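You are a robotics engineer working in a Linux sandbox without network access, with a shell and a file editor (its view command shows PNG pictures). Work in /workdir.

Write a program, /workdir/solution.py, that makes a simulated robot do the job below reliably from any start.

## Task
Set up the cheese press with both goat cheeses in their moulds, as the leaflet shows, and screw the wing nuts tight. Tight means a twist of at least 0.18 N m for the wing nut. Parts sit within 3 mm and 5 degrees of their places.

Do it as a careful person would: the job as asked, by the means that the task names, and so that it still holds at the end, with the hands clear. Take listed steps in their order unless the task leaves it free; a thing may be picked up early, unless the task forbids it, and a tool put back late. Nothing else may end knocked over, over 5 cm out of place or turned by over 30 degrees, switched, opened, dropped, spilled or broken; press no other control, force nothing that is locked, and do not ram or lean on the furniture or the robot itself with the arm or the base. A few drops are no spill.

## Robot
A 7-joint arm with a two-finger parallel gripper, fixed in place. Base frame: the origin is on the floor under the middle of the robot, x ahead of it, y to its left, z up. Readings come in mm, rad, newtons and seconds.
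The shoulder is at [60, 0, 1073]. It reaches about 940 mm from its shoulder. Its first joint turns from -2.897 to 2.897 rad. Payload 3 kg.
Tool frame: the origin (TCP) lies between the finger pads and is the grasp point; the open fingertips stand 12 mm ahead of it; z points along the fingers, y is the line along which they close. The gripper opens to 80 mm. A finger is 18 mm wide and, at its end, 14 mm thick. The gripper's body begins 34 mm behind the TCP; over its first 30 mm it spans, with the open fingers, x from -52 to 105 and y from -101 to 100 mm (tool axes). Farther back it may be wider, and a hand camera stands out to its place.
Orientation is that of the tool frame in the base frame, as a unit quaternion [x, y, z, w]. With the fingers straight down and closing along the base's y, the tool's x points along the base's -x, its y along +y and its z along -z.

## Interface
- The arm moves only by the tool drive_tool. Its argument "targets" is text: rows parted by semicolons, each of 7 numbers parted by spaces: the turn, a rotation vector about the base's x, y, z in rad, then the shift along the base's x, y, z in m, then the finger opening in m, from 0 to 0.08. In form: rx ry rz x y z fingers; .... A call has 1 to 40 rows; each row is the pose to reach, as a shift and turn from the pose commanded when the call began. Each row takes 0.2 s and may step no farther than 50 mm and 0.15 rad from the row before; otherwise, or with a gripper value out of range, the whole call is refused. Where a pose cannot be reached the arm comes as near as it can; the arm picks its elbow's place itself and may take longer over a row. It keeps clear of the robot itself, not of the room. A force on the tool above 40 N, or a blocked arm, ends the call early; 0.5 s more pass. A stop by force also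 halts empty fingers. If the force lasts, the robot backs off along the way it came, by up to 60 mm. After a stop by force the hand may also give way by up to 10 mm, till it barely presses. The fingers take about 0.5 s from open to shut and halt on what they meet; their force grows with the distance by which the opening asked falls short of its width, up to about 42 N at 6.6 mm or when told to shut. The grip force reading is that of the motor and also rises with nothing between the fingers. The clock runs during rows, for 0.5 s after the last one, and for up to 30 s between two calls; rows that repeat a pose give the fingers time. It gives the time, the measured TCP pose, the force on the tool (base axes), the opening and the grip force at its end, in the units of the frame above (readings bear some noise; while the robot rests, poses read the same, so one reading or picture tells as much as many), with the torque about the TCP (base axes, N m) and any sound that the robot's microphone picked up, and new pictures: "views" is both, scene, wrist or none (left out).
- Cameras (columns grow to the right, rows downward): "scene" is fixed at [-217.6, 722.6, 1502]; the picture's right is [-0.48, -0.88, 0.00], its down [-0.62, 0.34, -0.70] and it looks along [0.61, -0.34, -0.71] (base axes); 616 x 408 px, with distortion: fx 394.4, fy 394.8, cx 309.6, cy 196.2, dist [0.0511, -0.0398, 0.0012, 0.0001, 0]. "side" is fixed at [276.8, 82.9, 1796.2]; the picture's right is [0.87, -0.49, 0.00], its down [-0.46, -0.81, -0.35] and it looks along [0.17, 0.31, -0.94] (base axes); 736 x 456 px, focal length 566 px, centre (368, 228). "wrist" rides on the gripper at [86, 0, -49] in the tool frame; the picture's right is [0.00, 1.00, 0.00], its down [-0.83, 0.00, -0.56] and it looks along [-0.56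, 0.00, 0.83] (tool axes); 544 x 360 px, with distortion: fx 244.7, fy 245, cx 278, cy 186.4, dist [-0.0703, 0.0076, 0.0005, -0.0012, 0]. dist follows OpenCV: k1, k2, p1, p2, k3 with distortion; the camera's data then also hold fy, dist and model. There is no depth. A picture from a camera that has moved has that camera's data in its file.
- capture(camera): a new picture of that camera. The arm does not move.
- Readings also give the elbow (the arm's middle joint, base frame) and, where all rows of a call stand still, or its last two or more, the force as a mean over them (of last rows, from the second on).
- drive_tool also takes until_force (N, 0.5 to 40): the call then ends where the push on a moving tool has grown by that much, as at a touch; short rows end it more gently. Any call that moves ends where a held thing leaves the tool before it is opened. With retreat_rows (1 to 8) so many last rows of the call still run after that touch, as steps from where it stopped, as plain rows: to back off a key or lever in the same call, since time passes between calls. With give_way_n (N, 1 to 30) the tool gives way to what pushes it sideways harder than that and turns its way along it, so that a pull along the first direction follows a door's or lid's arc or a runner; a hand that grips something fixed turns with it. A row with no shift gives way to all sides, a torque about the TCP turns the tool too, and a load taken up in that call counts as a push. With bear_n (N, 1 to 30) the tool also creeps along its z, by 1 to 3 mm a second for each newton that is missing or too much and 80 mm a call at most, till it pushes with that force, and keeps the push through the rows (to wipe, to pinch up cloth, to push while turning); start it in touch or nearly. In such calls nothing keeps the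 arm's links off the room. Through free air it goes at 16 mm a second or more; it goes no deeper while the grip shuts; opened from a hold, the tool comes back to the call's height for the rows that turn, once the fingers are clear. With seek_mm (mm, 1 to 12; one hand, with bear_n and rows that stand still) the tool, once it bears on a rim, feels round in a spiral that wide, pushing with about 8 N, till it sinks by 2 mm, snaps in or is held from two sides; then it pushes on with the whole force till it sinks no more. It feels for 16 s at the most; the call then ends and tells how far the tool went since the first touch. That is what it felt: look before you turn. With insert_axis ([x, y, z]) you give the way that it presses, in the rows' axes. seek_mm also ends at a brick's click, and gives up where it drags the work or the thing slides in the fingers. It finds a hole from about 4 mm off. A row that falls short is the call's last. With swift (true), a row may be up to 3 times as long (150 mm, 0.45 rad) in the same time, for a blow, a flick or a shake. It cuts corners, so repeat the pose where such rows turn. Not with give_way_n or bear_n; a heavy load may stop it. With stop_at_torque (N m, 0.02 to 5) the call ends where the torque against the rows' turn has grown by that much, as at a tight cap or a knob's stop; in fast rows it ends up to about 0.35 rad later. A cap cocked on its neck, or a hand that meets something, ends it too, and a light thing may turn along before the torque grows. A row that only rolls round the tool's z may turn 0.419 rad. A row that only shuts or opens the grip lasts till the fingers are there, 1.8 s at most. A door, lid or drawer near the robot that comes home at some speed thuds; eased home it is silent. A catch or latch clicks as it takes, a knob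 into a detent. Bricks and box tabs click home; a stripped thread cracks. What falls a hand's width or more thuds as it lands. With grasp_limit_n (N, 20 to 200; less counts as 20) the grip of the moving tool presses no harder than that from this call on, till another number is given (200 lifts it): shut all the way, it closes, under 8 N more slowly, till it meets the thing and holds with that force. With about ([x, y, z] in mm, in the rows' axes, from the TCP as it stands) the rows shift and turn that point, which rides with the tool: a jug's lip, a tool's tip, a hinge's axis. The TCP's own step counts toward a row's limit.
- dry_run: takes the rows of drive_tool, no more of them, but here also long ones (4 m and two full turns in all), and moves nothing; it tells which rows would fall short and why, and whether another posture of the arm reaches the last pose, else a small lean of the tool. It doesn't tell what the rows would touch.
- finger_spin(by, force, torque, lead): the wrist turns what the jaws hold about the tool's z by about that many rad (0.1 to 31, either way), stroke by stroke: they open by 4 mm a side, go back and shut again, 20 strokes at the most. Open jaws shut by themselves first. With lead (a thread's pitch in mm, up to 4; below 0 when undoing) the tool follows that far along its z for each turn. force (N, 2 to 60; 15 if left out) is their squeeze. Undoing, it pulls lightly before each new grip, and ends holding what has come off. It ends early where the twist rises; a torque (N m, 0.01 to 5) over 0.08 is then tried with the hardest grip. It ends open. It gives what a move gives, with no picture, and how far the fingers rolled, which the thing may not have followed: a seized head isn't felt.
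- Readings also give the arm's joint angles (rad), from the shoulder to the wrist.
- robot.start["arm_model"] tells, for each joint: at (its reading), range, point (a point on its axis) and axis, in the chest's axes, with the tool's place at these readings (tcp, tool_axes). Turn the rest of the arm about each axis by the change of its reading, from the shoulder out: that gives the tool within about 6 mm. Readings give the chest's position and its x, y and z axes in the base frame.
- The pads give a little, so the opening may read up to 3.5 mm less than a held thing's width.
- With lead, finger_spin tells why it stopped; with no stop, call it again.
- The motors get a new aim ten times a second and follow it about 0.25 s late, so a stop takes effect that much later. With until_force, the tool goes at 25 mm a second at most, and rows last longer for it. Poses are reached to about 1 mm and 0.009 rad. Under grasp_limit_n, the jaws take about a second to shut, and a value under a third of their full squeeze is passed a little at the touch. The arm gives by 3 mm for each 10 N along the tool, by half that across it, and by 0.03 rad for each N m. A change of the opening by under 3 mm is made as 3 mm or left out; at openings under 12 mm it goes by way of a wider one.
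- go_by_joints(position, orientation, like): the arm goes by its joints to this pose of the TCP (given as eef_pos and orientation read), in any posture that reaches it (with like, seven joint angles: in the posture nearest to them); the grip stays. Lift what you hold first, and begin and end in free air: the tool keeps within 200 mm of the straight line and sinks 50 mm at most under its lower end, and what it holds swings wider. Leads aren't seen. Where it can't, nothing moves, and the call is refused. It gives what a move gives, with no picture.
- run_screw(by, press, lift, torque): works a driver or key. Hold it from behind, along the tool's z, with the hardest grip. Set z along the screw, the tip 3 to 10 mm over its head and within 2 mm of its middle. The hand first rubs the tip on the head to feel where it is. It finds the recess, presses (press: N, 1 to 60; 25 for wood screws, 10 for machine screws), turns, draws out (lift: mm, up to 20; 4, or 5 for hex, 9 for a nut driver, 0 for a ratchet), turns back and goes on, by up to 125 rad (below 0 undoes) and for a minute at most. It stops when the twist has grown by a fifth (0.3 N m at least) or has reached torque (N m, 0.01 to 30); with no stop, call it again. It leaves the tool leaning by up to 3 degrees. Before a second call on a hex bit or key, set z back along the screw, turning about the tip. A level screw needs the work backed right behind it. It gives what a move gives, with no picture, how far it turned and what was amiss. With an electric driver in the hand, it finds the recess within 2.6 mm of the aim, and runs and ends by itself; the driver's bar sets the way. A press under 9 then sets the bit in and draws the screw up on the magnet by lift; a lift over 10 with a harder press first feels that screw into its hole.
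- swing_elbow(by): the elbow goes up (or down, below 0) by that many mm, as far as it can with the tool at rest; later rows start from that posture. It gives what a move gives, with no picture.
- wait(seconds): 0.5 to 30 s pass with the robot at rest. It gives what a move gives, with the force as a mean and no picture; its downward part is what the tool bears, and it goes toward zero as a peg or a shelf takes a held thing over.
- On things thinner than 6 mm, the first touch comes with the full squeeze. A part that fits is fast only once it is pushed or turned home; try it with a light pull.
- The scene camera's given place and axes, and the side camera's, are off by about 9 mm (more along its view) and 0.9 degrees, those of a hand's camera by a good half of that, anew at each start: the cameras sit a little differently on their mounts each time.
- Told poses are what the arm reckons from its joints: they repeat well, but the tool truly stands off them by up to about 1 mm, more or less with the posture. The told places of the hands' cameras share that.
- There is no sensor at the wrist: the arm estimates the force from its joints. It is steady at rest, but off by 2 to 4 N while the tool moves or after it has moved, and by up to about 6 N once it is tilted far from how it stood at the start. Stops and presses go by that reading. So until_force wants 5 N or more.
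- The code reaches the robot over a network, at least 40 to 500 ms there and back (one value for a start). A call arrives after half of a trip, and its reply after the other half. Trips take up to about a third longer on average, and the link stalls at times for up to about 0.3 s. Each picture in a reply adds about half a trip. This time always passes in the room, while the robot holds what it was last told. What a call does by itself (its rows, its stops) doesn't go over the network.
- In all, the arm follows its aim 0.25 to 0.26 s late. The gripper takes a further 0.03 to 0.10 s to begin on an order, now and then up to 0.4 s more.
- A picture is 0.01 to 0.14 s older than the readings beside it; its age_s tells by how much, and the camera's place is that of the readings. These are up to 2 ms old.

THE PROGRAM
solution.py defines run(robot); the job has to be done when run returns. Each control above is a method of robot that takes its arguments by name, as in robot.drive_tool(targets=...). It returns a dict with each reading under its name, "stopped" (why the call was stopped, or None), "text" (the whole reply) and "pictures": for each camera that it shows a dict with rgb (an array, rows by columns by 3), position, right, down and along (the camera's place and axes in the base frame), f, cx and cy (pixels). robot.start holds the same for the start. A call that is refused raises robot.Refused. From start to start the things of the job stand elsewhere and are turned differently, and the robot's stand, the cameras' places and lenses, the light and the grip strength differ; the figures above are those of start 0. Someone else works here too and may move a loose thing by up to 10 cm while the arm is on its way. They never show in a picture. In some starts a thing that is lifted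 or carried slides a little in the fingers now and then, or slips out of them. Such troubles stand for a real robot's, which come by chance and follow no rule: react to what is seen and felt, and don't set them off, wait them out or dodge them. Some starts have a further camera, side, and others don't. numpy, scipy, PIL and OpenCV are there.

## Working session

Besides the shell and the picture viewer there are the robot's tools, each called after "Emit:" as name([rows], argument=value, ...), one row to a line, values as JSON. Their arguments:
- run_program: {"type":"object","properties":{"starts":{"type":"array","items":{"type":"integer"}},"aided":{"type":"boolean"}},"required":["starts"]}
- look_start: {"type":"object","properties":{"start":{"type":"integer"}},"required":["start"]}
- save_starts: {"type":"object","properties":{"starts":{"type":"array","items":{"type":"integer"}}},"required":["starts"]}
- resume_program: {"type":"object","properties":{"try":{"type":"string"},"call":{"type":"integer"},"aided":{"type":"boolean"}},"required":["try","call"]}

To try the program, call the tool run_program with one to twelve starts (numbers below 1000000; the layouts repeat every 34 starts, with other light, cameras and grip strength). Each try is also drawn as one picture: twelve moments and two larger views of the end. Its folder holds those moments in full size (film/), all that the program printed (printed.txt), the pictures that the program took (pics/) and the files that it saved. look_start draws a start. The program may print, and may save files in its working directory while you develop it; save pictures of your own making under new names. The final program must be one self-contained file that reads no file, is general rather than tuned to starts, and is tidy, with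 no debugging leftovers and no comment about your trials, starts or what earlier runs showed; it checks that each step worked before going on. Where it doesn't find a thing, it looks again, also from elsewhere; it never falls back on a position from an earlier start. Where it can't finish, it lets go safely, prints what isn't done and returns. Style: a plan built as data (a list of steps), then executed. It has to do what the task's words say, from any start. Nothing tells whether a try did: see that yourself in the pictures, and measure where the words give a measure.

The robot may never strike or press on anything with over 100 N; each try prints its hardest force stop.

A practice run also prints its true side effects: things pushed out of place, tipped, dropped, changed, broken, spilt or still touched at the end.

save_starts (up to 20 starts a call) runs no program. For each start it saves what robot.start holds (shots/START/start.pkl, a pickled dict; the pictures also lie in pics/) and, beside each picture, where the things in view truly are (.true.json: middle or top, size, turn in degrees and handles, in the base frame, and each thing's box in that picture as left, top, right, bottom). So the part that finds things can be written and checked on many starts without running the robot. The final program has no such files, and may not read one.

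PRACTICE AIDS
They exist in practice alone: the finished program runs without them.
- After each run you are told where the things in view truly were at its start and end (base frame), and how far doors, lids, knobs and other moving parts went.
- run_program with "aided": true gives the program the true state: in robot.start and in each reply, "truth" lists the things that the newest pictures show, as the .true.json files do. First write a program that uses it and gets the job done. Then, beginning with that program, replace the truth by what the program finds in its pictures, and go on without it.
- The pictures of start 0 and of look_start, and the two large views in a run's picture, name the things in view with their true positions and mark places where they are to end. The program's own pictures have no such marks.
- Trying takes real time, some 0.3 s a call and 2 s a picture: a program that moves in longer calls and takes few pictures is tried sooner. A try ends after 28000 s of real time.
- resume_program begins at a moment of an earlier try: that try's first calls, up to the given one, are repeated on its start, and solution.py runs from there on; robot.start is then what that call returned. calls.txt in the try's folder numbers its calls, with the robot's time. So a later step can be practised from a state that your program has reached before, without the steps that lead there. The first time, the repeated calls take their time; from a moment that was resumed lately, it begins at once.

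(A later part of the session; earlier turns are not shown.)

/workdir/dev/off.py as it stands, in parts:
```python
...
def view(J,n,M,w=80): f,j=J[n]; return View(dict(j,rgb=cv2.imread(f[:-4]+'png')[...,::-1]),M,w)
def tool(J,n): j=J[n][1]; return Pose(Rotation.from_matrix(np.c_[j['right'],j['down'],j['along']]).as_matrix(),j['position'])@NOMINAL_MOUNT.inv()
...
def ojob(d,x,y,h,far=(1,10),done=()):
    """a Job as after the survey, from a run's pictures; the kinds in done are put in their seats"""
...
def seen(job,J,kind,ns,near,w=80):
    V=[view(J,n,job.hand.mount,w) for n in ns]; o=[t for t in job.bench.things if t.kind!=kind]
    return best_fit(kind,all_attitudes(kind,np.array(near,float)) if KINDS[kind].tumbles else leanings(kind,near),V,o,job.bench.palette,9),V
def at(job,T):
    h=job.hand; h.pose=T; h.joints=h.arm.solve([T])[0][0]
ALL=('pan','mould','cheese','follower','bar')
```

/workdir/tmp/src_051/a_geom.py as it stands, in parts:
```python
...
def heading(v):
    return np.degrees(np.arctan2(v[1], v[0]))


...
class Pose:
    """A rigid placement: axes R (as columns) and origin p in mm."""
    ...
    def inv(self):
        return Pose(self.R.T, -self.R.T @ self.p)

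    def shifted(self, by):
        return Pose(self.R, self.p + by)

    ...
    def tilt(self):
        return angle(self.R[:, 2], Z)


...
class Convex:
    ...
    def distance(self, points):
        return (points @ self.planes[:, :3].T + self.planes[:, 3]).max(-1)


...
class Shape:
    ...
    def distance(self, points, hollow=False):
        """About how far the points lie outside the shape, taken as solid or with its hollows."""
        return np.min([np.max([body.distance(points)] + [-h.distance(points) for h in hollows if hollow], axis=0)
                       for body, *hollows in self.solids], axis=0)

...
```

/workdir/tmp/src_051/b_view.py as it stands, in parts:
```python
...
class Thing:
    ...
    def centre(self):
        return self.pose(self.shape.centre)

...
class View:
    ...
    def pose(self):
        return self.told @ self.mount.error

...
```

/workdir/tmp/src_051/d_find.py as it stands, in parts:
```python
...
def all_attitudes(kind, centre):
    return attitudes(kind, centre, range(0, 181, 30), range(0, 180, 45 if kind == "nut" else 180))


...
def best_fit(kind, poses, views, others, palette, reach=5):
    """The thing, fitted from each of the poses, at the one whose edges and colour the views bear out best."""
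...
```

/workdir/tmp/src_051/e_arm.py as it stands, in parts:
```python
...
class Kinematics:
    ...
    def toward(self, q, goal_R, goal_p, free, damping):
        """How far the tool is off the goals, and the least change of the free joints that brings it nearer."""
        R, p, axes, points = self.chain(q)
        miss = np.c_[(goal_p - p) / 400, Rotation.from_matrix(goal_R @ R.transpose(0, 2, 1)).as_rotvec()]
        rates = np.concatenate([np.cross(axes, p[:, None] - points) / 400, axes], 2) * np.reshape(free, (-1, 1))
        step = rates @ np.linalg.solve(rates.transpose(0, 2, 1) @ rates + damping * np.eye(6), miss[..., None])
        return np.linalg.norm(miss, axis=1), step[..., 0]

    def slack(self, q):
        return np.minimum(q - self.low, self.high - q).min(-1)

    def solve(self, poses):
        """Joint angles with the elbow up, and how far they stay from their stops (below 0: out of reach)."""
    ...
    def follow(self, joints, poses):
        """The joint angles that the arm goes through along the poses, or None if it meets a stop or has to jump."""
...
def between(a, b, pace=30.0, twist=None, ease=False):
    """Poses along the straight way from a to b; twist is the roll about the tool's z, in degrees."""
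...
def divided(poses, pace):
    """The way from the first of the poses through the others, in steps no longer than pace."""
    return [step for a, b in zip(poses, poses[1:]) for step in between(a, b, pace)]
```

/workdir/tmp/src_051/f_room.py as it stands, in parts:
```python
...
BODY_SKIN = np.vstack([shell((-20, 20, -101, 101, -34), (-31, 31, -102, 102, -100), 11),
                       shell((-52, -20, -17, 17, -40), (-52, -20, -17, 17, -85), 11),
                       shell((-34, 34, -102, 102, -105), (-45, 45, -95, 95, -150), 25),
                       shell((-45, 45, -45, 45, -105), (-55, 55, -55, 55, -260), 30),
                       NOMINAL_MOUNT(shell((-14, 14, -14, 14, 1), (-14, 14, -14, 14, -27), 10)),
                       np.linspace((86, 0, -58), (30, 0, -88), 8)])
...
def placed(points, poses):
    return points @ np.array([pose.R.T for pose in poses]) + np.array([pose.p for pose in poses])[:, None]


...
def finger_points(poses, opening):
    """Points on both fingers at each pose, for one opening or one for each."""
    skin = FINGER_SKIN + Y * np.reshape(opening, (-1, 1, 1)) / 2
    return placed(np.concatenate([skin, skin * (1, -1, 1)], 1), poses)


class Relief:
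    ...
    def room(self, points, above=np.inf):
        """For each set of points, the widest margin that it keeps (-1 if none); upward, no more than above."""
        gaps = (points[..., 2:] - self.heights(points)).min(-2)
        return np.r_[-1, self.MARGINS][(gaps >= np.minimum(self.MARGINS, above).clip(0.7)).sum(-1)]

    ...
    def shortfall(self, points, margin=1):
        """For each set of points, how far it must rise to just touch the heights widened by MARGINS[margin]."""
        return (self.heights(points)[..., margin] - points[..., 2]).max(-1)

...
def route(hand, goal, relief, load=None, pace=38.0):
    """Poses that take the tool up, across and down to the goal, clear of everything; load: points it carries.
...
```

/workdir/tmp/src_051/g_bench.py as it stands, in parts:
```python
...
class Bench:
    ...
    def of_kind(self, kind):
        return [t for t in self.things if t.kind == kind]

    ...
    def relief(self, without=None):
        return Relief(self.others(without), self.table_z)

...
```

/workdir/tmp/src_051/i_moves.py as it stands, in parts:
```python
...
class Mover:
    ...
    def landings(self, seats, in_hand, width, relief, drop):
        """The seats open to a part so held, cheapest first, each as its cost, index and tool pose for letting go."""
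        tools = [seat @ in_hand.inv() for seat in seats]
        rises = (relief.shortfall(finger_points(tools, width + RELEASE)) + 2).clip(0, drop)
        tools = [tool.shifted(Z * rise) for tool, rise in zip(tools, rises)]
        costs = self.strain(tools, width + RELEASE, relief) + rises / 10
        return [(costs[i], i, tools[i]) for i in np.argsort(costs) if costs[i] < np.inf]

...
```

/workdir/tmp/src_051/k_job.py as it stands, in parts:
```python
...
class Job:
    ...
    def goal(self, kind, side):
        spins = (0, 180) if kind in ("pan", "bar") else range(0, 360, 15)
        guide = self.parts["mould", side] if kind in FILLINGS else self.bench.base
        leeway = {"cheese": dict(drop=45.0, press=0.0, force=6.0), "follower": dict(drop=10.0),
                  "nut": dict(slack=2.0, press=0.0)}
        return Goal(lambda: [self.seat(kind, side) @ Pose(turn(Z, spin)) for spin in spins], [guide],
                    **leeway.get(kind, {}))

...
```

```bash
cd /workdir && cat > tmp/o7.py <<'E'
import sys; sys.path.insert(0,'/workdir/dev')
from off import *
job,J=ojob('051_start194',532,-84,-86); B,m=job.bench,job.mover; t=B.of_kind('pan')[0]; hand=job.hand; arm=hand.arm
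f,V=seen(job,J,'pan',(18,20),t.pose); t.pose=f.pose; H=tool(J,21); T=Pose(H.R,(*H.p[:2],760.2)); ih=T.inv()@t.pose
at(job,T.shifted(Z*20)); hand.opening=0; B.things.remove(t); rel=B.relief(); load=ih(t.shape.points); goal=job.goal('pan',0)
for _,i,tl in m.landings(goal.seats(),ih,1.5,rel,0):
    g=tl.shifted(Z*(max(rel.shortfall(tl(load),4),0)+8)); here=hand.pose
    change=np.degrees(arm.solve([g])[0][0]-hand.joints); twist=change[6]-change[0]-change[2]; print('twist',twist,g.p)
    for rise in (30,75,130,170,230):
        top,over=(p.shifted(Z*(max(here.p[2],g.p[2])+rise-p.p[2])) for p in (here,g)); across=between(top,over,38,twist,ease=True); fine=divided([top]+across,13)
        up,down=(between(a,b,38,ease=True) for a,b in ((here,top),(over,g)))
        q=hand.joints[None]; bad=None
        for k,P in enumerate(up+fine+down):
            q0=q
            for _ in range(2): e,st=arm.toward(q,P.R,P.p,1,1e-4); q=q+st
            if e[0]>.02 or arm.slack(q[0])<.02 or np.abs(q-q0).max()>.6: bad=(k,len(up),e.round(3),q0.round(2),q.round(2)); break
        print(rise,rel.room(np.concatenate([finger_points(fine,0),placed(load,fine)],1)).min(),bad)
job,J=ojob('051_start189',561,363,-41,done=('pan',)); B,m=job.bench,job.mover
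t=min(B.of_kind('mould'),key=lambda t:abs(B.base.pose.inv()(t.pose.p)[0])); H=tool(J,43); T=Pose(H.R,(*H.p[:2],748+44)); ih=T.inv()@t.pose
at(job,T.shifted(Z*20)); job.hand.opening=0; B.things.remove(t); rel=B.relief(); load=ih(t.shape.points)
for _,i,tl in m.landings(job.goal('mould',-1).seats(),ih,55,rel,0)[:3]:
    hover=tl.shifted(Z*(max(rel.shortfall(tl(load),4),0)+8)); w=route(job.hand,hover,rel,load); print([(k+1,*B.base.pose.inv()(p.p).round().astype(int).tolist(),round(heading(p.R[:,0]))) for k,p in enumerate(w)][::2])
E
python3 tmp/o7.py
```

```text
twist 105.8612834328545 [570.657 -80.794 789.381]
30 -1.0 None
75 -1.0 None
130 18.0 (1, 6, array([0.025]), array([[ 0.13,  0.26,  0.08,  2.71, -1.  ,  0.06, -0.24]]), array([[-0.04,  0.14,  0.29,  2.78, -0.72,  0.12, -0.49]]))
170 18.0 (1, 7, array([0.028]), array([[ 0.12,  0.26,  0.08,  2.71, -0.99,  0.06, -0.25]]), array([[-0.05,  0.13,  0.31,  2.78, -0.68,  0.12, -0.51]]))
230 18.0 (1, 9, array([0.028]), array([[ 0.13,  0.26,  0.08,  2.71, -0.99,  0.06, -0.25]]), array([[-0.05,  0.13,  0.31,  2.78, -0.69,  0.12, -0.51]]))
twist -74.11410037637772 [494.767 -86.39  789.354]
30 -1.0 None
75 -1.0 None
130 18.0 (1, 6, array([0.025]), array([[ 0.13,  0.26,  0.08,  2.71, -1.  ,  0.06, -0.24]]), array([[-0.04,  0.14,  0.29,  2.78, -0.72,  0.12, -0.49]]))
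170 18.0 (1, 7, array([0.028]), array([[ 0.12,  0.26,  0.08,  2.71, -0.99,  0.06, -0.25]]), array([[-0.05,  0.13,  0.31,  2.78, -0.68,  0.12, -0.51]]))
230 18.0 (1, 9, array([0.028]), array([[ 0.13,  0.26,  0.08,  2.71, -0.99,  0.06, -0.25]]), array([[-0.05,  0.13,  0.31,  2.78, -0.69,  0.12, -0.51]]))
[(1, -182, 68, 100, -20), (3, -181, 58, 127, -22), (5, -170, 33, 127, -37), (7, -160, 11, 127, -51), (9, -149, -9, 127, -65), (11, -139, -26, 127, -80), (13, -128, -38, 127, -94), (15, -116, -46, 127, -108), (17, -105, -49, 127, -122), (19, -93, -48, 127, -137), (21, -82, -42, 127, -151), (23, -70, -33, 127, -165), (25, -57, -22, 127, -180), (27, -45, -9, 127, 166), (29, -42, 0, 102, 163)]
[(1, -182, 68, 100, -20), (3, -174, 29, 127, -18), (5, -128, -38, 127, -12), (7, -79, -46, 127, -6), (9, -42, 0, 127, -2), (11, -42, 0, 77, -2)]
[(1, -182, 68, 100, -20), (3, -180, 57, 127, -22), (5, -169, 31, 127, -37), (7, -158, 7, 127, -51), (9, -146, -14, 127, -65), (11, -134, -31, 127, -79), (13, -122, -42, 127, -94), (15, -110, -48, 127, -108), (17, -98, -49, 127, -122), (19, -85, -44, 127, -136), (21, -72, -36, 127, -150), (23, -59, -24, 127, -165), (25, -45, -10, 127, -179), (27, -42, 0, 102, 178)]
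```

```bash
cd /workdir
cat > tmp/o8.py <<'E'
import sys; sys.path.insert(0,'/workdir/dev')
from off import *
job,J=ojob('051_start191',538,-179,-85,done=ALL); B=job.bench; b=B.base
t,V=seen(job,J,'nut',(287,293,295,296),b.pose((-62,42,30))); P=b.pose.inv()(t.pose(t.shape.points)); print(t.quality,b.pose.inv()(t.centre()),t.pose.tilt(),P.min(0),P.max(0))
H=tool(J,296); print(b.pose.inv()(H.p)); 
v=view(J,300,job.hand.mount,4); n=best_fit('nut',all_attitudes('nut',v.tool()((15,0,5))),[v],[],B.palette,9); ih=v.tool().inv()@n.pose; T=t.pose@ih.inv(); print('grip uv',b.pose.inv()(T.p),n.quality)
T=Pose(H.R,(*H.p[:2],T.p[2])); bar=job.parts['bar',0]
for dz in (0,10,20,40,60,80): 
    TT=T.shifted(Z*dz); d=bar.shape.distance(bar.pose.inv()(TT(BODY_SKIN))); print(dz,d.min().round(1),BODY_SKIN[d.argmin()].round(),b.pose.inv()(TT(BODY_SKIN[d.argmin()])).round(),'nut',bar.shape.distance(bar.pose.inv()((TT@ih)(n.shape.points))).min().round(1))
E
python3 tmp/o8.py
```

```text
0.6141154539294791 [-63.028  36.404  33.543] 175.24592036263616 [-72.869  14.051  20.344] [-53.604  59.349  46.273]
[-59.441  54.257  86.259]
grip uv [-59.59   57.307  46.473] 0.825715128288429
0 17.7 [  20. -101.  -34.] [39. 33. 86.] nut 56.1
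10 17.7 [  20. -101.  -34.] [39. 33. 96.] nut 46.1
20 17.7 [  20. -101.  -34.] [ 39.  33. 106.] nut 36.1
40 17.7 [  20. -101.  -34.] [ 39.  33. 126.] nut 20.1
60 29.3 [ 10. -90. -34.] [ 31.  43. 140.] nut 11.0
80 41.5 [ -10. -101.  -34.] [ 45.  56. 149.] nut 7.3
```

```bash
cd /workdir && wc -l src/*.py && cat build.sh mkfull.sh mkrest.sh && cat dev/ed.py && cat src/a_geom.py src/b_view.py
```

```text
  161 src/a_geom.py
  221 src/b_view.py
   66 src/c_shapes.py
  201 src/d_find.py
  158 src/e_arm.py
  144 src/f_room.py
  230 src/g_bench.py
  102 src/h_grips.py
  295 src/i_moves.py
   88 src/j_screw.py
  174 src/k_job.py
   44 src/z_run.py
 1884 total
#!/bin/bash
cd /workdir; cat src/[a-y]_*.py ${1:-src/z_run.py} > solution.py
#!/bin/bash
cd /workdir; cat src/z_run.py dev/trace.py dev/full.py > tmp/main.py; ./build.sh tmp/main.py; (cd tmp; python3 -c "import sys; sys.path.insert(0,'..'); import solution"); date -u
#!/bin/bash
cd /workdir; cat src/z_run.py dev/trace.py dev/rest.py > tmp/main.py; ./build.sh tmp/main.py; (cd tmp; python3 -c "import sys; sys.path.insert(0,'..'); import solution"); date -u
def sub(p,a,b):
    p='/workdir/src/'+p; s=open(p).read(); assert s.count(a)==1,(p,a,s.count(a)); open(p,'w').write(s.replace(a,b))
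def block(p,a,b,new):
    p='/workdir/src/'+p; s=open(p).read(); i=s.index(a); j=s.index(b,i) if b else len(s); open(p,'w').write(s[:i]+new+s[j:])
"""Sets up the cheese press: pan, two moulds, two cheeses, two followers and the bar, then two wing nuts, screwed tight.

Things are found by fitting their shapes to the edges in the hand camera's pictures. Lengths are in mm, angles in
degrees unless they are the arm's joints. The steps of the job are listed in PLAN, at the end.
"""
from collections import Counter
from itertools import chain, product

import cv2
import numpy as np
from scipy import ndimage
from scipy.spatial import ConvexHull
from scipy.spatial.transform import Rotation

X, Y, Z = np.eye(3)


# ---------------------------------------------------------------- poses

def unit(v):
    return v / np.maximum(np.linalg.norm(v, axis=-1, keepdims=True), 1e-9)


def turn(axis, degrees):
    return cv2.Rodrigues(unit(np.asarray(axis, float)) * np.radians(degrees))[0]


def angle(a, b):
    return np.degrees(np.arccos(np.clip(unit(a) @ unit(b), -1, 1)))


def heading(v):
    return np.degrees(np.arctan2(v[1], v[0]))


def shortest_turn(a, b):
    return turn(np.cross(a, b), angle(a, b))


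class Pose:
    """A rigid placement: axes R (as columns) and origin p in mm."""

    def __init__(self, R=np.eye(3), p=(0, 0, 0)):
        self.R, self.p = np.array(R, float), np.array(p, float)

    def __matmul__(self, other):
        return Pose(self.R @ other.R, self(other.p))

    def __call__(self, points):
        return np.asarray(points, float) @ self.R.T + self.p

    def inv(self):
        return Pose(self.R.T, -self.R.T @ self.p)

    def shifted(self, by):
        return Pose(self.R, self.p + by)

    def nudged(self, step):
        """Turned about its origin by step[:3] and shifted by step[3:], in the outer axes."""
        return Pose(Rotation.from_rotvec(step[:3]).as_matrix() @ self.R, self.p + step[3:])

    def step_to(self, other):
        return np.r_[Rotation.from_matrix(other.R @ self.R.T).as_rotvec(), other.p - self.p]

    def tilt(self):
        return angle(self.R[:, 2], Z)


# ---------------------------------------------------------------- solids

class Convex:
    """The convex hull of some points, as face planes and edges."""

    def __init__(self, points):
        self.corners = np.asarray(points, float)
        hull = ConvexHull(self.corners)
        self.planes = np.unique(hull.equations.round(5), axis=0)
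        normals = hull.equations[:, :3]
        self.edges = [(*self.corners[np.delete(hull.simplices[i], k)], normals[i], normals[j])
                      for i, near in enumerate(hull.neighbors) for k, j in enumerate(near)
                      if i < j and normals[i] @ normals[j] < 0.9999]

    def span(self, points, eye, grow):
        """Where the rays from the points (0) to the eye (1) enter and leave the hull."""
        start = points @ self.planes[:, :3].T + (self.planes[:, 3] - grow)
        rate = self.planes[:, :3] @ eye + (self.planes[:, 3] - grow) - start
        at = -start / np.where(np.abs(rate) < 1e-9, 1e-9, rate)
        return np.where(rate < 0, at, 0).max(1).clip(0), np.where(rate >= 0, at, 1).min(1).clip(None, 1)

    def distance(self, points):
        return (points @ self.planes[:, :3].T + self.planes[:, 3]).max(-1)


def lathe(profile, at=(0, 0), sides=36):
    a = np.arange(sides) * 2 * np.pi / sides
    even = 2 / (1 + np.cos(np.pi / sides))
    return Convex([(at[0] + r * even * c, at[1] + r * even * s, z)
                   for r, z in profile for c, s in zip(np.cos(a), np.sin(a))])


def cylinder(radius, z0, z1, at=(0, 0), sides=36):
    return lathe([(radius, z0), (radius, z1)], at, sides)


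def box(xs, ys, zs):
    return Convex([(x, y, z) for x in xs for y in ys for z in zs])


def slab(length, width, z0, z1, corner=0.0):
    arc = np.radians([0, 30, 60, 90])
    return Convex([(sx * (length / 2 - corner + corner * np.cos(a)), sy * (width / 2 - corner + corner * np.sin(a)), z)
                   for sx in (-1, 1) for sy in (-1, 1) for a in arc for z in (z0, z1)])


class Shape:
    """A union of solids, each a convex body followed by the hollows cut from it."""

    def __init__(self, solids, spacing):
        self.solids = solids
        rows = []
        for owner, solid in enumerate(solids):
            for piece in solid:
                for a, b, n1, n2 in piece.edges:
                    count = max(1, round(np.linalg.norm(b - a) / spacing))
                    step, inner = (b - a) / count, piece is not solid[0]
                    rows += [np.r_[a + step * (i + 0.5), step, n1, n2, inner, owner] for i in range(count)]
        rows = np.array(rows)
        self.points, self.tangents, self.n1, self.n2 = np.split(rows[:, :12], 4, axis=1)
        self.inner, self.owner = rows[:, 12] > 0, rows[:, 13]
        self.sharp = (self.n1 * self.n2).sum(1) < 0.5
        self.corners = np.vstack([solid[0].corners for solid in solids])
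        self.centre = (self.corners.min(0) + self.corners.max(0)) / 2
        self.radius = np.linalg.norm(self.corners - self.centre, axis=1).max()
        cloud = np.random.default_rng(0).uniform(self.corners.min(0), self.corners.max(0), (3000, 3))
        self.core = cloud[self.distance(cloud) < -1][:80]
        self.skin = self.points[~self.inner]

    def distance(self, points, hollow=False):
        """About how far the points lie outside the shape, taken as solid or with its hollows."""
        return np.min([np.max([body.distance(points)] + [-h.distance(points) for h in hollows if hollow], axis=0)
                       for body, *hollows in self.solids], axis=0)

    def hides(self, points, eye, slack=0.25):
        hidden = np.zeros(len(points), bool)
        for body, *hollows in self.solids:
            enter, leave = body.span(points, eye, -slack)
            hit = leave > enter
            for hollow in hollows:
                h_enter, h_leave = hollow.span(points, eye, slack)
                hit &= (h_enter > enter) | (h_leave < leave)
            hidden |= hit
        return hidden

    def contour(self, eye):
        """The indices of the edge points that show from the eye, and which of them lie on an outline."""
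        sight = eye - self.points
        front1, front2 = (sight * self.n1).sum(1) > 0, (sight * self.n2).sum(1) > 0
        outline = (front1 != front2) & ~self.inner
        index = np.flatnonzero(outline | (self.sharp & (front1 | self.inner)))
        index = index[~self.hides(self.points[index], eye)]
        return index, outline[index]


# ---------------------------------------------------------------- pictures

NOMINAL_MOUNT = Pose(np.c_[Y, unit(np.array([-0.8269, 0, -0.5623])), unit(np.array([-0.5623, 0, 0.8269]))],
                     (86.0, 0.0, -48.8))
TINT_AXES = np.array([[1, 0, -1], [0.56, -1, 0.44], [0, 1, 0]], np.float32)   # warmth, lack of green, lightness


class Thing:
    """A shape at a pose; quality tells how well the pictures last bore it out, and is 0 once it has gone astray."""
    DOUBTFUL = 0.5

    def __init__(self, kind, pose):
        self.kind, self.shape, self.pose = kind, KINDS[kind].shape, pose
        self.quality = 0.0

    def centre(self):
        return self.pose(self.shape.centre)

    def sure(self):
        return self.quality > self.DOUBTFUL

    def reversed(self):
        """Its pose if it were turned end over end in its place."""
        return self.pose @ Pose(turn(X, 180), 2 * self.shape.centre)

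    def clashes(self, others):
        """Whether it would take up the room of one of the others. Boards are too thin to tell."""
        return any((other.shape.distance((other.pose.inv() @ self.pose)(self.shape.core)) < -2).mean() > 0.15
                   for other in others if ("board" in other.kind) == ("board" in self.kind))


class Mount:
    """How the hand camera truly sits, relative to where the robot tells it to be."""

    def __init__(self):
        self.error = Pose()


class View:
    """One picture with its camera."""

    def __init__(self, picture, mount, opening):
        axes = Rotation.from_matrix(np.c_[picture["right"], picture["down"], picture["along"]]).as_matrix()
        self.told, self.mount = Pose(axes, picture["position"]), mount
        self.fingers = [Thing("finger", self.tool() @ Pose(turn(Z, a)) @ Pose(p=Y * opening / 2)) for a in (0, 180)]
        self.focal = np.array([picture["f"], picture.get("fy", picture["f"])])
        self.middle = np.array([picture["cx"], picture["cy"]])
        self.dist = np.array(picture.get("dist", np.zeros(5)), float)
        rgb = np.asarray(picture["rgb"], np.float32)
        self.size = np.array(rgb.shape[1::-1])
        mix = np.array([[0.3, 0.5, 0.2], [1.0, -1.0, 0.0], [0.4, 0.4, -0.8]], np.float32)
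        self.shades = cv2.GaussianBlur(rgb @ mix.T, (0, 0), 0.6)
        self.shades /= cv2.GaussianBlur(self.shades[..., 0], (0, 0), 6)[..., None] * 0.7 + 35
        self.tint = np.log(cv2.GaussianBlur(rgb, (0, 0), 0.6) + 10) @ TINT_AXES.T
        self.slopes = [cv2.Scharr(self.shades, cv2.CV_32F, *d, scale=1 / 32) for d in ((1, 0), (0, 1))]

    def pose(self):
        return self.told @ self.mount.error

    def tool(self):
        return self.told @ NOMINAL_MOUNT.inv()

    def project(self, points):
        """Pixels of points in the base frame; those outside the lens's field go far off the picture."""
        q = self.pose().inv()(points)
        a, b = np.moveaxis(q[..., :2] / np.maximum(q[..., 2:], 1e-3), -1, 0)
        k1, k2, p1, p2, k3 = self.dist
        r = a * a + b * b
        near = np.minimum(r, 3.0)
        gain = 1 + near * (k1 + near * (k2 + near * k3))
        uv = np.stack([a * gain + 2 * p1 * a * b + p2 * (r + 2 * a * a),
                       b * gain + 2 * p2 * a * b + p1 * (r + 2 * b * b)], -1) * self.focal + self.middle
        return np.where(r[..., None] < 3.0, uv, -1e4)

    def inside(self, uv, margin=3):
        return ((uv >= margin) & (uv <= self.size - 1 - margin)).all(-1)

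    def unobstructed(self, points, others=()):
        """Which points lie in the picture, behind neither the fingers nor the other things."""
        return self.inside(self.project(points)) & unhidden(points, self.pose().p, self.fingers + list(others))

    def cover(self, things):
        """A picture that is 1 where the fingers or the things are."""
        mask = np.zeros(self.size[::-1], np.uint8)
        for thing in self.fingers + things:
            uv = self.project(thing.pose(thing.shape.points))
            for solid in range(len(thing.shape.solids)):
                spots = uv[(thing.shape.owner == solid) & (uv[:, 0] > -1e3)]
                if len(spots):
                    cv2.fillConvexPoly(mask, cv2.convexHull(spots.round().astype(np.int32)), 1)
        return cv2.dilate(mask, np.ones((3, 3), np.uint8))

    def specks(self, points):
        """How much darker than its surroundings the picture is at each of the points."""
        wide, fine = (cv2.GaussianBlur(self.tint, (0, 0), blur) for blur in (2.5, 0.6))
        return sample(wide - fine, self.project(points))[:, 2]

    def edge_strength(self, uv, normals):
        """How steeply the picture changes along the normals, less its change across them."""
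        gx, gy = (sample(slope, uv) for slope in self.slopes)
        nx, ny = normals[..., :1], normals[..., 1:]
        across, along = ((gx * nx + gy * ny) ** 2).sum(-1), ((gx * ny - gy * nx) ** 2).sum(-1)
        return np.sqrt(np.maximum(across - along, 0))


def unhidden(points, eye, things):
    """Which points show from the eye past the things."""
    free = np.ones(len(points), bool)
    sight = unit(eye - points)
    for thing in things:
        offset = thing.centre() - points
        near = free & (np.linalg.norm(offset - sight * (offset * sight).sum(1, keepdims=True).clip(0), axis=1)
                       < thing.shape.radius + 2)
        if near.any():
            local = thing.pose.inv()
            free[near] = ~thing.shape.hides(local(points[near]), local(eye), -1.5 if thing.kind == "finger" else 0.3)
    return free


def sample(image, uv):
    uv = np.asarray(uv, np.float32)
    flat = np.zeros((-(-(uv.size // 2) // 1024) * 1024 or 1024, 2), np.float32)
    flat[:uv.size // 2] = uv.reshape(-1, 2)
    values = cv2.remap(image, flat.reshape(-1, 1024, 2), None, cv2.INTER_LINEAR, borderMode=cv2.BORDER_REPLICATE)
    return values.reshape((-1,) + image.shape[2:])[:uv.size // 2].reshape(uv.shape[:-1] + image.shape[2:])


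# ---------------------------------------------------------------- fitting shapes to edges

class Contour:
    """The edges of a thing that show in a view."""

    def __init__(self, thing, view, others):
        shape, pose, eye = thing.shape, thing.pose, view.pose().p
        index, outline = shape.contour(pose.inv()(eye))
        keep = view.unobstructed(pose(shape.points[index]), [o for o in others if o is not thing])
        self.thing, self.view, self.points = thing, view, pose(shape.points[index[keep]])
        self.uv = view.project(self.points)
        tangents = view.project(self.points + shape.tangents[index[keep]] @ pose.R.T) - self.uv
        worth = np.where(outline, 1.0, np.where(shape.inner[index], KINDS[thing.kind].hollows, 0.5))
        self.weights = np.linalg.norm(tangents, axis=1).clip(0, 8) * worth[keep]
        self.normals = unit(tangents[:, ::-1] * (1, -1))
        self.scale = view.focal[0] / max(np.linalg.norm(thing.centre() - eye), 90)

    def pixels(self, mm):
        return np.clip(mm * self.scale, 1.5, 16)

    def match(self, reach):
        """For each point, the offset to the likeliest edge within reach (pixels), and that edge's clarity."""
        pitch = 0.5 if reach < 5 else 1.0
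        offsets = np.arange(-np.ceil(reach / pitch) - 1, np.ceil(reach / pitch) + 1.5) * pitch
        normals = self.normals[:, None]
        strength = self.view.edge_strength(self.uv[:, None] + offsets[:, None] * normals, normals)
        left, mid, right = strength[:, :-2], strength[:, 1:-1], strength[:, 2:]
        clarity = mid ** 2 / (mid ** 2 + 0.035 ** 2) * ((mid >= left) & (mid > right))
        best = (clarity * mid ** 0.3 * np.exp(-(offsets[1:-1] / reach) ** 2)).argmax(1)[:, None]
        left, mid, right, clarity = (np.take_along_axis(a, best, 1)[:, 0] for a in (left, mid, right, clarity))
        between = (right - left) / np.maximum(2 * (2 * mid - left - right), 1e-9)
        return offsets[1:-1][best[:, 0]] + between.clip(-0.5, 0.5) * pitch, clarity

    def rates(self):
        """Pixels along the normals per step of the thing's pose, and per step of the camera's mount."""
        camera = self.view.pose()
        q = camera.inv()(self.points)
        push = np.c_[self.normals, -(self.normals * q[:, :2]).sum(1) / q[:, 2]] * self.view.focal[0] / q[:, 2:]
        world = push @ camera.R.T
        return (np.c_[np.cross(self.points - self.thing.pose.p, world), world],
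                -np.c_[np.cross(q, push), push] @ np.kron(np.eye(2), self.view.mount.error.R.T))


def fit(things, views, others=(), reaches=(5, 3, 2, 1.4, 1, 1), hold=0.0, mount=None, level=False):
    """Move the things (and the mount, if given) till their edges lie on those in the views.

    reaches tells how far off, in mm, an edge is sought in each round; hold ties each pose to where it began;
    level keeps each thing's tilt as it is."""
    size = 6 * len(things) + 6
    begun = [thing.pose for thing in things]
    levers = np.concatenate([[(0.6 * t.shape.radius) ** 2] * 3 + [1] * 3 for t in things] + [[1000] * 3 + [1] * 3])
    fixed = [[1, 1, 0, 0, 0, 2] if KINDS[t.kind].flat else [level, level, 0, 0, 0, 0] for t in things]
    ties = levers * np.r_[hold + 1e3 * np.ravel(fixed), np.zeros(6)]
    for reach in reaches:
        rows, misses, weights, scales = [np.zeros((0, size))], [[]], [[]], [[]]
        for i, thing in enumerate(things):
            for contour in contours(thing, views, others):
                miss, clarity = contour.match(contour.pixels(reach))
                row = np.zeros((len(miss), size))
                row[:, 6 * i:6 * i + 6], by_mount = contour.rates()
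                if mount:
                    row[:, -6:] = by_mount
                rows.append(row)
                misses.append(miss)
                weights.append(clarity * contour.weights)
                scales.append(np.full(len(miss), 0.35 * contour.pixels(reach)))
        rows, misses, weights, scales = (np.concatenate(a) for a in (rows, misses, weights, scales))
        pull = ties * np.concatenate([t.pose.step_to(b) for t, b in zip(things, begun)] + [np.zeros(6)])
        step = np.zeros(size)
        for _ in range(4):
            w = weights / (1 + ((misses - rows @ step) / scales) ** 2)
            step = np.linalg.solve(rows.T @ (rows * w[:, None]) + np.diag(ties + levers), rows.T @ (w * misses) + pull)
        for i, thing in enumerate(things):
            thing.pose = thing.pose.nudged(step[6 * i:6 * i + 6])
        if mount:
            mount.error = mount.error.nudged(step[-6:])


def contours(thing, views, others):
    return [c for c in (Contour(thing, view, others) for view in views) if len(c.points)]


def support(thing, views, others=()):
    """The share of the thing's visible edges that the views show, and the length of these edges in mm."""
    found = total = length = 0.0
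    for contour in contours(thing, views, others):
        reach = contour.pixels(1.1)
        miss, clarity = contour.match(reach)
        found += (contour.weights * np.sqrt(clarity) * np.exp(-(miss / (0.87 * reach)) ** 2)).sum()
        total += contour.weights.sum()
        length += contour.weights.sum() / contour.scale
    return found / max(total, 1.0), length
```

```bash
cd /workdir && cat src/c_shapes.py src/d_find.py
```

```text
# ---------------------------------------------------------------- the kit, in mm

TABLE_Z, LOOSE_HEIGHT, LEAFLET_H = 740.0, 70.0, 266.0
BOARD_H, BASE_H, ROD_X, ROD_TOP = 8.0, 14.5, 102.0, 124.0
FLOOR_H, SEAT_X = 2.7, 42.0
THREAD_PITCH = 1.25
NUT_ROLL, NUT_SLUMP = 17.8, 125.0    # how a nut lies: rolled onto one wing tip, or tilted onto both
MOULD_H, CHEESE_H, FOLLOWER_H, BAR_H = 55.0, 34.0, 40.0, 14.0
SIDES = (-1, 1)
REVERSIBLE = ("cheese", "bar")
WING = [(9, 2.5), (17.2, 5.3), (23, 15), (22, 23.2), (15.2, 24), (9, 14.5)]


def base_solids():
    plate = Convex(np.vstack([box((-120, 120), (-55, 55), (2.5, BASE_H - 2)).corners,
                              box((-118, 118), (-53, 53), (0.5, BASE_H)).corners]))
    rods = [lathe([(3.9, BASE_H), (3.9, ROD_TOP - 2), (2.6, ROD_TOP - 0.5)], (s * ROD_X, 0), 12) for s in SIDES]
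    pegs = [lathe([(4, BASE_H), (4, BASE_H + 3.5), (1, BASE_H + 7.5)], (a * x, b * y), 8)
            for a in SIDES for b in SIDES for x, y in ((88, 22), (55, 44))]
    return [[piece] for piece in [plate] + rods + pegs]


class Kind:
    """A kind of thing: its shape and how to look for it.

    levels: heights over the table at which it stands; sections: heights of its telling cross-sections;
    yaws: its headings; tumbles: the tilts at which it may lie when it is not upright;
    hollows: how much the edges of its hollows count, where its outline counts 1."""

    def __init__(self, solids, spacing, levels=(0, BOARD_H), sections=(), yaws=(0,), tumbles=(), hollows=0.5):
        self.shape, self.hollows = Shape(solids, spacing), hollows
        self.levels, self.sections, self.yaws, self.tumbles = levels, sections, yaws, tumbles
        self.flat = len(levels) == 1


KINDS = {
    "finger": Kind([[box((-9, 9), (0, 14), (-8, 12))],
                    [Convex([(x, y, z) for x in (-10.5, 10.5)
                             for y, z in ((4, -8), (16, -8), (26, -30), (26, -42), (0, -42), (0, -30))])]], 5),
    "base": Kind(base_solids(), 4, (0,), (11,), range(0, 180, 5)),
    "leaflet": Kind([[Convex([(x, y, z) for x in (-210, 210)
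                              for y, z in ((0, 1.5), (3, 0), (146, LEAFLET_H), (149, LEAFLET_H - 1.5))])]],
                    12, (0,), (3, 25, 60), range(-45, 46, 3)),
    "mould board": Kind([[box((-130, 130), (-125, 125), (0, BOARD_H))]]
                        + [[box((s * 70 - 5, s * 70 + 5), (75, 115), (BOARD_H, 16))] for s in SIDES],
                        6, (0,), (7,), range(-44, 45, 4)),
    "curd board": Kind([[box((-95, 95), (-115, 115), (0, BOARD_H))]], 6, (0,), (7,), range(-44, 45, 4)),
    "pan": Kind([[slab(166, 78, 0, 18, 4), slab(162, 74, FLOOR_H, 18, 2)]]
                + [[cylinder(31.2, FLOOR_H, 10, (s * SEAT_X, 0)), lathe([(30.2, FLOOR_H), (30.9, 10)], (s * SEAT_X, 0))]
                   for s in SIDES], 4, sections=(17,), yaws=range(0, 180, 6)),
    "mould": Kind([[lathe([(26.5, 0), (28.1, 2), (28.1, MOULD_H)]), cylinder(25, 4.5, MOULD_H)]],
                  4, sections=(54,), tumbles=(90,)),
    "cheese": Kind([[lathe([(radius, z) for radius, inset in ((20, 0), (22.1, 0.9), (23, 3))
                            for z in (inset, CHEESE_H - inset)])]], 4, sections=(31,), tumbles=(90,)),
    "bar": Kind([[box((-118, 118), (-15, 15), (0, BAR_H))]
                 + [cylinder(4.75, 0, BAR_H, (s * ROD_X, 0), 16) for s in SIDES]],
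                4, (0, BOARD_H, 16), (13,), range(0, 180, 4), hollows=4.0),
    "follower": Kind([[lathe([(22.8, 0), (24.1, 1.8), (24.1, 9.3)])],
                      [lathe([(11, 9.3), (11, FOLLOWER_H - 1.5), (9.5, FOLLOWER_H)], sides=24)]],
                     3, sections=(8, 38), tumbles=(112,)),
    "nut": Kind([[cylinder(9.4, 0, 13.2, sides=20), cylinder(4.4, 0, 13.2, sides=12)]]
                + [[Convex([(s * x, y, z) for x, z in WING for y in (-1.9, 1.9)])] for s in SIDES],
                2, tumbles=(0, 90, NUT_SLUMP, 165)),
}


# ---------------------------------------------------------------- finding things

class Palette:
    """The colours of the materials, as mean and spread of the tint, taken relative to the green of the base."""
    TINTS = {
        "table": ((0.71, 0.213, 0.22), (0.07, 0.02, 0.2)),
        "base": ((0.02, 0.0, 0.0), (0.16, 0.07, 0.4)),
        "board": ((0.03, 0.223, 0.0), (0.06, 0.02, 0.25)),
        "leaflet": ((0.29, 0.227, 0.6), (0.06, 0.025, 0.22)),
        "pan": ((0.235, 0.243, 0.2), (0.055, 0.02, 0.35)),
        "mould": ((0.165, 0.235, 0.4), (0.055, 0.02, 0.4)),
        "cheese": ((0.39, 0.206, 0.68), (0.085, 0.022, 0.27)),
        "follower": ((0.78, 0.221, 0.4), (0.1, 0.02, 0.24)),
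        "bar": ((0.87, 0.246, 0.05), (0.09, 0.022, 0.24)),
        "nut": ((1.25, 0.04, 0.0), (0.3, 0.09, 0.5)),
    }

    def __init__(self):
        self.green, self.tints = np.array([-0.28, -0.245, 4.67]), dict(self.TINTS)

    def adapt(self, base, views):
        """Take the light's colour from the base, and the table's colour from the strip before it."""
        def tint(xs, ys, z):
            points = base.pose([(x, y, z) for x in np.linspace(*xs, 15) for y in np.linspace(*ys, 6)])
            return np.median(np.vstack([sample(v.tint, v.project(points[v.unobstructed(points)])) for v in views]), 0)
        self.green = tint((-80, 80), (-40, 40), BASE_H)
        self.tints["table"] = (tint((-250, 250), (-170, -100), 0) - self.green, self.TINTS["table"][1])

    def share(self, kind, tint):
        """How likely the tints are those of that kind of thing rather than of what it lies on."""
        def closeness(name):
            mean, spread = self.tints[name]
            return np.exp(-0.5 * np.square((tint - np.float32(self.green + mean)) / np.float32(spread)).sum(-1))
        material = kind.split()[-1]
        return closeness(material) / (sum(closeness(name) for name in {material, "table", "board"}) + 0.04)

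    def match(self, thing, views, others):
        """The mean share of the thing's own colour over what the views show of it."""
        points = thing.pose(thing.shape.core)
        others = [o for o in others if o is not thing]
        tints = [sample(v.tint, v.project(points[v.unobstructed(points, others)])) for v in views]
        shares = self.share(thing.kind, np.vstack(tints + [np.zeros((0, 3))]))
        return shares.mean() if len(shares) else 0.0


class Search:
    """Looks for one kind of thing within reach (along x and y) of a pose on the table.

    A wide search also looks on top of and among the other things, and for any attitude."""
    CELL = 3.0

    def __init__(self, kind, views, others, palette, middle, reach, wide=False):
        self.kind, self.views, self.others, self.palette, self.middle = kind, views, list(others), palette, middle
        cells = np.mgrid[-reach[0]:reach[0]:self.CELL, -reach[1]:reach[1]:self.CELL, :1]
        self.grid = np.moveaxis(cells, 0, -1)[:, :, 0]
        hiding = [other for other in others
                  if (other.kind in (kind, "leaflet") if wide else "board" not in other.kind or "board" in kind)]
        frees = [1.0 - view.cover(hiding) for view in views]
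        self.votes = [np.float32(np.dstack([palette.share(kind, view.tint) * free, free]))
                      for view, free in zip(views, frees)]
        self.guesses = [self.anywhere] if wide else ([self.upright] * bool(KINDS[kind].sections)
                                                     + [self.tumbled] * bool(KINDS[kind].tumbles))

    def overhead(self, z):
        """What the views agree on at that height: the share of the colour, and the edges' doubled direction."""
        total = np.zeros(self.grid.shape[:2] + (4,), np.float32)
        points = self.middle(self.grid + Z * z)
        for view, vote in zip(self.views, self.votes):
            uv = view.project(points)
            seen, shades = sample(vote, uv) * view.inside(uv)[..., None], sample(view.shades, uv)
            gx, gy = (cv2.Scharr(shades, cv2.CV_32F, *d, scale=1 / 32) for d in ((0, 1), (1, 0)))
            xx, yy, xy = (cv2.transform(a * b, np.ones((1, 3))) for a, b in ((gx, gx), (gy, gy), (gx, gy)))
            gain = seen[..., 1] / (xx + yy + 0.05 ** 2)
            total += np.dstack([seen, (xx - yy) * gain, 2 * xy * gain])
        return [total[..., i] / (total[..., 1] + 0.5) for i in (0, 2, 3)]

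    def peaks(self, score, least):
        found = np.argwhere((score == cv2.dilate(score, np.ones((9, 9)))) & (score > max(least, 0.12 * score.max())))
        return sorted(map(tuple, found), key=lambda peak: -score[peak])[:6]

    def upright(self):
        """Groups of poses to start from, around the places where the shape's cross-sections match."""
        kind = KINDS[self.kind]
        half = int(min(kind.shape.radius * 1.2 + 15, 230) / self.CELL)
        patch = np.moveaxis(np.mgrid[-half:half + 1, -half:half + 1, :1], 0, -1).reshape(-1, 3) * self.CELL
        scores = np.zeros((len(kind.levels), len(kind.yaws)) + self.grid.shape[:2], np.float32)
        for z in kind.sections:
            layers = [self.overhead(level + z) for level in kind.levels]
            section = np.float32(kind.shape.distance(patch + Z * z)).reshape(2 * half + 1, -1)
            for i, yaw in enumerate(kind.yaws):
                distance = cv2.warpAffine(section, cv2.getRotationMatrix2D((half, half), yaw, 1), section.shape,
                                          borderValue=99)
                nx, ny = np.gradient(distance.clip(None, 20), self.CELL)
                inside, ring = distance < self.CELL / 2, (distance > 4) & (distance < 14)
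                band = np.exp(-0.5 * (distance / 2.5) ** 2)
                band /= (band * (nx * nx + ny * ny)).sum()
                filling = inside / inside.sum() - 0.5 * ring / ring.sum()
                kernels = filling, band * (nx * nx - ny * ny), band * 2 * nx * ny
                for j, layer in enumerate(layers):
                    colour, a, b = (cv2.filter2D(image, -1, kernel, borderType=cv2.BORDER_CONSTANT)
                                    for image, kernel in zip(layer, kernels))
                    scores[j, i] += colour.clip(0) * (a + b + 0.03).clip(0)
        for x, y in self.peaks(scores.max((0, 1)), 0.01):
            j, i = np.unravel_index(scores[..., x, y].argmax(), scores.shape[:2])
            poses = [self.middle @ Pose(turn(Z, kind.yaws[i]), self.grid[x, y] + Z * level) for level in kind.levels]
            yield leanings(self.kind, poses.pop(j)) + poses, max(5, kind.shape.radius / 22)

    def tumbled(self):
        """Groups of poses to start from, as the thing may lie on level ground, around the patches of its colour."""
        shape = KINDS[self.kind].shape
        height = BOARD_H / 2 + 0.4 * shape.radius
        patches = cv2.GaussianBlur(self.overhead(height)[0], (0, 0), 0.45 * shape.radius / self.CELL)
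        for peak in self.peaks(patches, 0.12):
            yield attitudes(self.kind, self.middle(self.grid[peak] + Z * height), KINDS[self.kind].tumbles), 9

    def anywhere(self):
        """Groups of poses to start from, in all attitudes, around the clouds of the thing's colour in space."""
        shape, heights = KINDS[self.kind].shape, np.arange(6.0, 140, 6)
        shares = ndimage.gaussian_filter(np.stack([self.overhead(z)[0] for z in heights], -1), (1, 1, 0.5))
        points = self.middle(self.grid[:, :, None] + Z * heights[:, None])
        lit = shares > max(0.2, 0.55 * shares.max())
        for other in self.others:
            lit[lit] = other.shape.distance(other.pose.inv()(points[lit]), True) > 2
        clouds = ndimage.label(lit)[0]
        for label, _ in Counter(clouds[lit]).most_common(4):
            cloud = points[clouds == label]
            centre = np.average(cloud, 0, shares[clouds == label] ** 3)
            if KINDS[self.kind].tumbles:
                yield all_attitudes(self.kind, centre), 9
            else:
                along = np.linalg.svd(cloud - centre, full_matrices=False)[2][0]
                R = turn(Z, heading(along)) @ turn(Y, angle(along, Z) - 90)
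                yield leanings(self.kind, Pose(R, centre - R @ shape.centre)), 12

    def find(self, count):
        """Up to so many things that the views bear out."""
        shape, found = KINDS[self.kind].shape, []
        for poses, reach in chain(*(guess() for guess in self.guesses)):
            if all(np.linalg.norm(t.centre() - poses[0](shape.centre)) > 0.7 * shape.radius for t in found if t.sure()):
                thing = best_fit(self.kind, poses, self.views, self.others, self.palette, reach)
                if thing.quality > 0.3 and not thing.clashes(self.others):
                    found = likeliest(found + [thing], {self.kind: count})
            if len(found) == count and found[-1].sure():
                break
        return found


def likeliest(things, counts):
    """The best borne out of the things: none in another's room, and no more of a kind than counts allows."""
    kept = []
    for thing in sorted(things, key=lambda t: -t.quality):
        if sum(t.kind == thing.kind for t in kept) < counts[thing.kind] and not thing.clashes(kept):
            kept.append(thing)
    return kept


def leanings(kind, pose):
    """The pose, and others near it: slid along its length, leaning as on a board's edge, or rolled over."""
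    length, width, height = KINDS[kind].shape.corners.max(0)
    top, middle = Pose(p=Z * height), Pose(p=Z * height / 2)
    slides = [Pose(p=X * k * length / 14) for k in (-3, -2, -1, 1, 2, 3) if length > 90]
    leans = [top @ Pose(turn(X, 220 * i / width) @ turn(Y, 260 * j / length)) @ top.inv()
             for i in range(-2, 3) for j in range(-2, 3) if 0 < i * i + j * j < 8 and not KINDS[kind].flat]
    rolled = [pose.shifted(Z * rise) @ middle @ Pose(turn(X, roll)) @ middle.inv()
              for roll in range(45, 136, 15) for rise in (-8, 4, 12) if kind == "bar"]
    return [pose] + [pose @ change for change in slides + leans] + rolled


def attitudes(kind, centre, tilts, rolls=(0,)):
    """Poses of a thing with its middle there, at these tilts and rolls and all headings."""
    turns = [turn(Z, yaw) @ turn(X, tilt) @ turn(Z, roll) for tilt in tilts
             for yaw, roll in (product(range(0, 360, 30), rolls) if tilt % 180 else product(range(0, 180, 30), [0]))]
    return [Pose(R, centre - R @ KINDS[kind].shape.centre) for R in turns]


def all_attitudes(kind, centre):
    return attitudes(kind, centre, range(0, 181, 30), range(0, 180, 45 if kind == "nut" else 180))


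def best_views(thing, views, count=5):
    """The views that show most of the thing, from nearest."""
    points = thing.pose(thing.shape.core)
    worth = [v.unobstructed(points).mean() / np.linalg.norm(v.pose().p - thing.centre()) for v in views]
    return [views[i] for i in np.argsort(worth)[::-1][:count] if worth[i] > 0.25 * max(worth)]


def best_fit(kind, poses, views, others, palette, reach=5):
    """The thing, fitted from each of the poses, at the one whose edges and colour the views bear out best."""
    trials = [Thing(kind, pose) for pose in poses]
    views = best_views(trials[0], views)
    for reaches, keep in (((reach, 0.75 * reach, 3.5), 6), ((3.5, 3, 2, 1.4, 1, 1), 1)):
        for thing in trials:
            fit([thing], views, others, reaches)
            thing.quality = support(thing, views, others)[0] * min(1, palette.match(thing, views, others) / 0.5) ** 0.5
        trials = sorted(trials, key=lambda thing: -thing.quality)[:keep]
    best = trials[0]
    if kind in REVERSIBLE and best.pose.tilt() > 90:
        best.pose = best.reversed()
    return best
```

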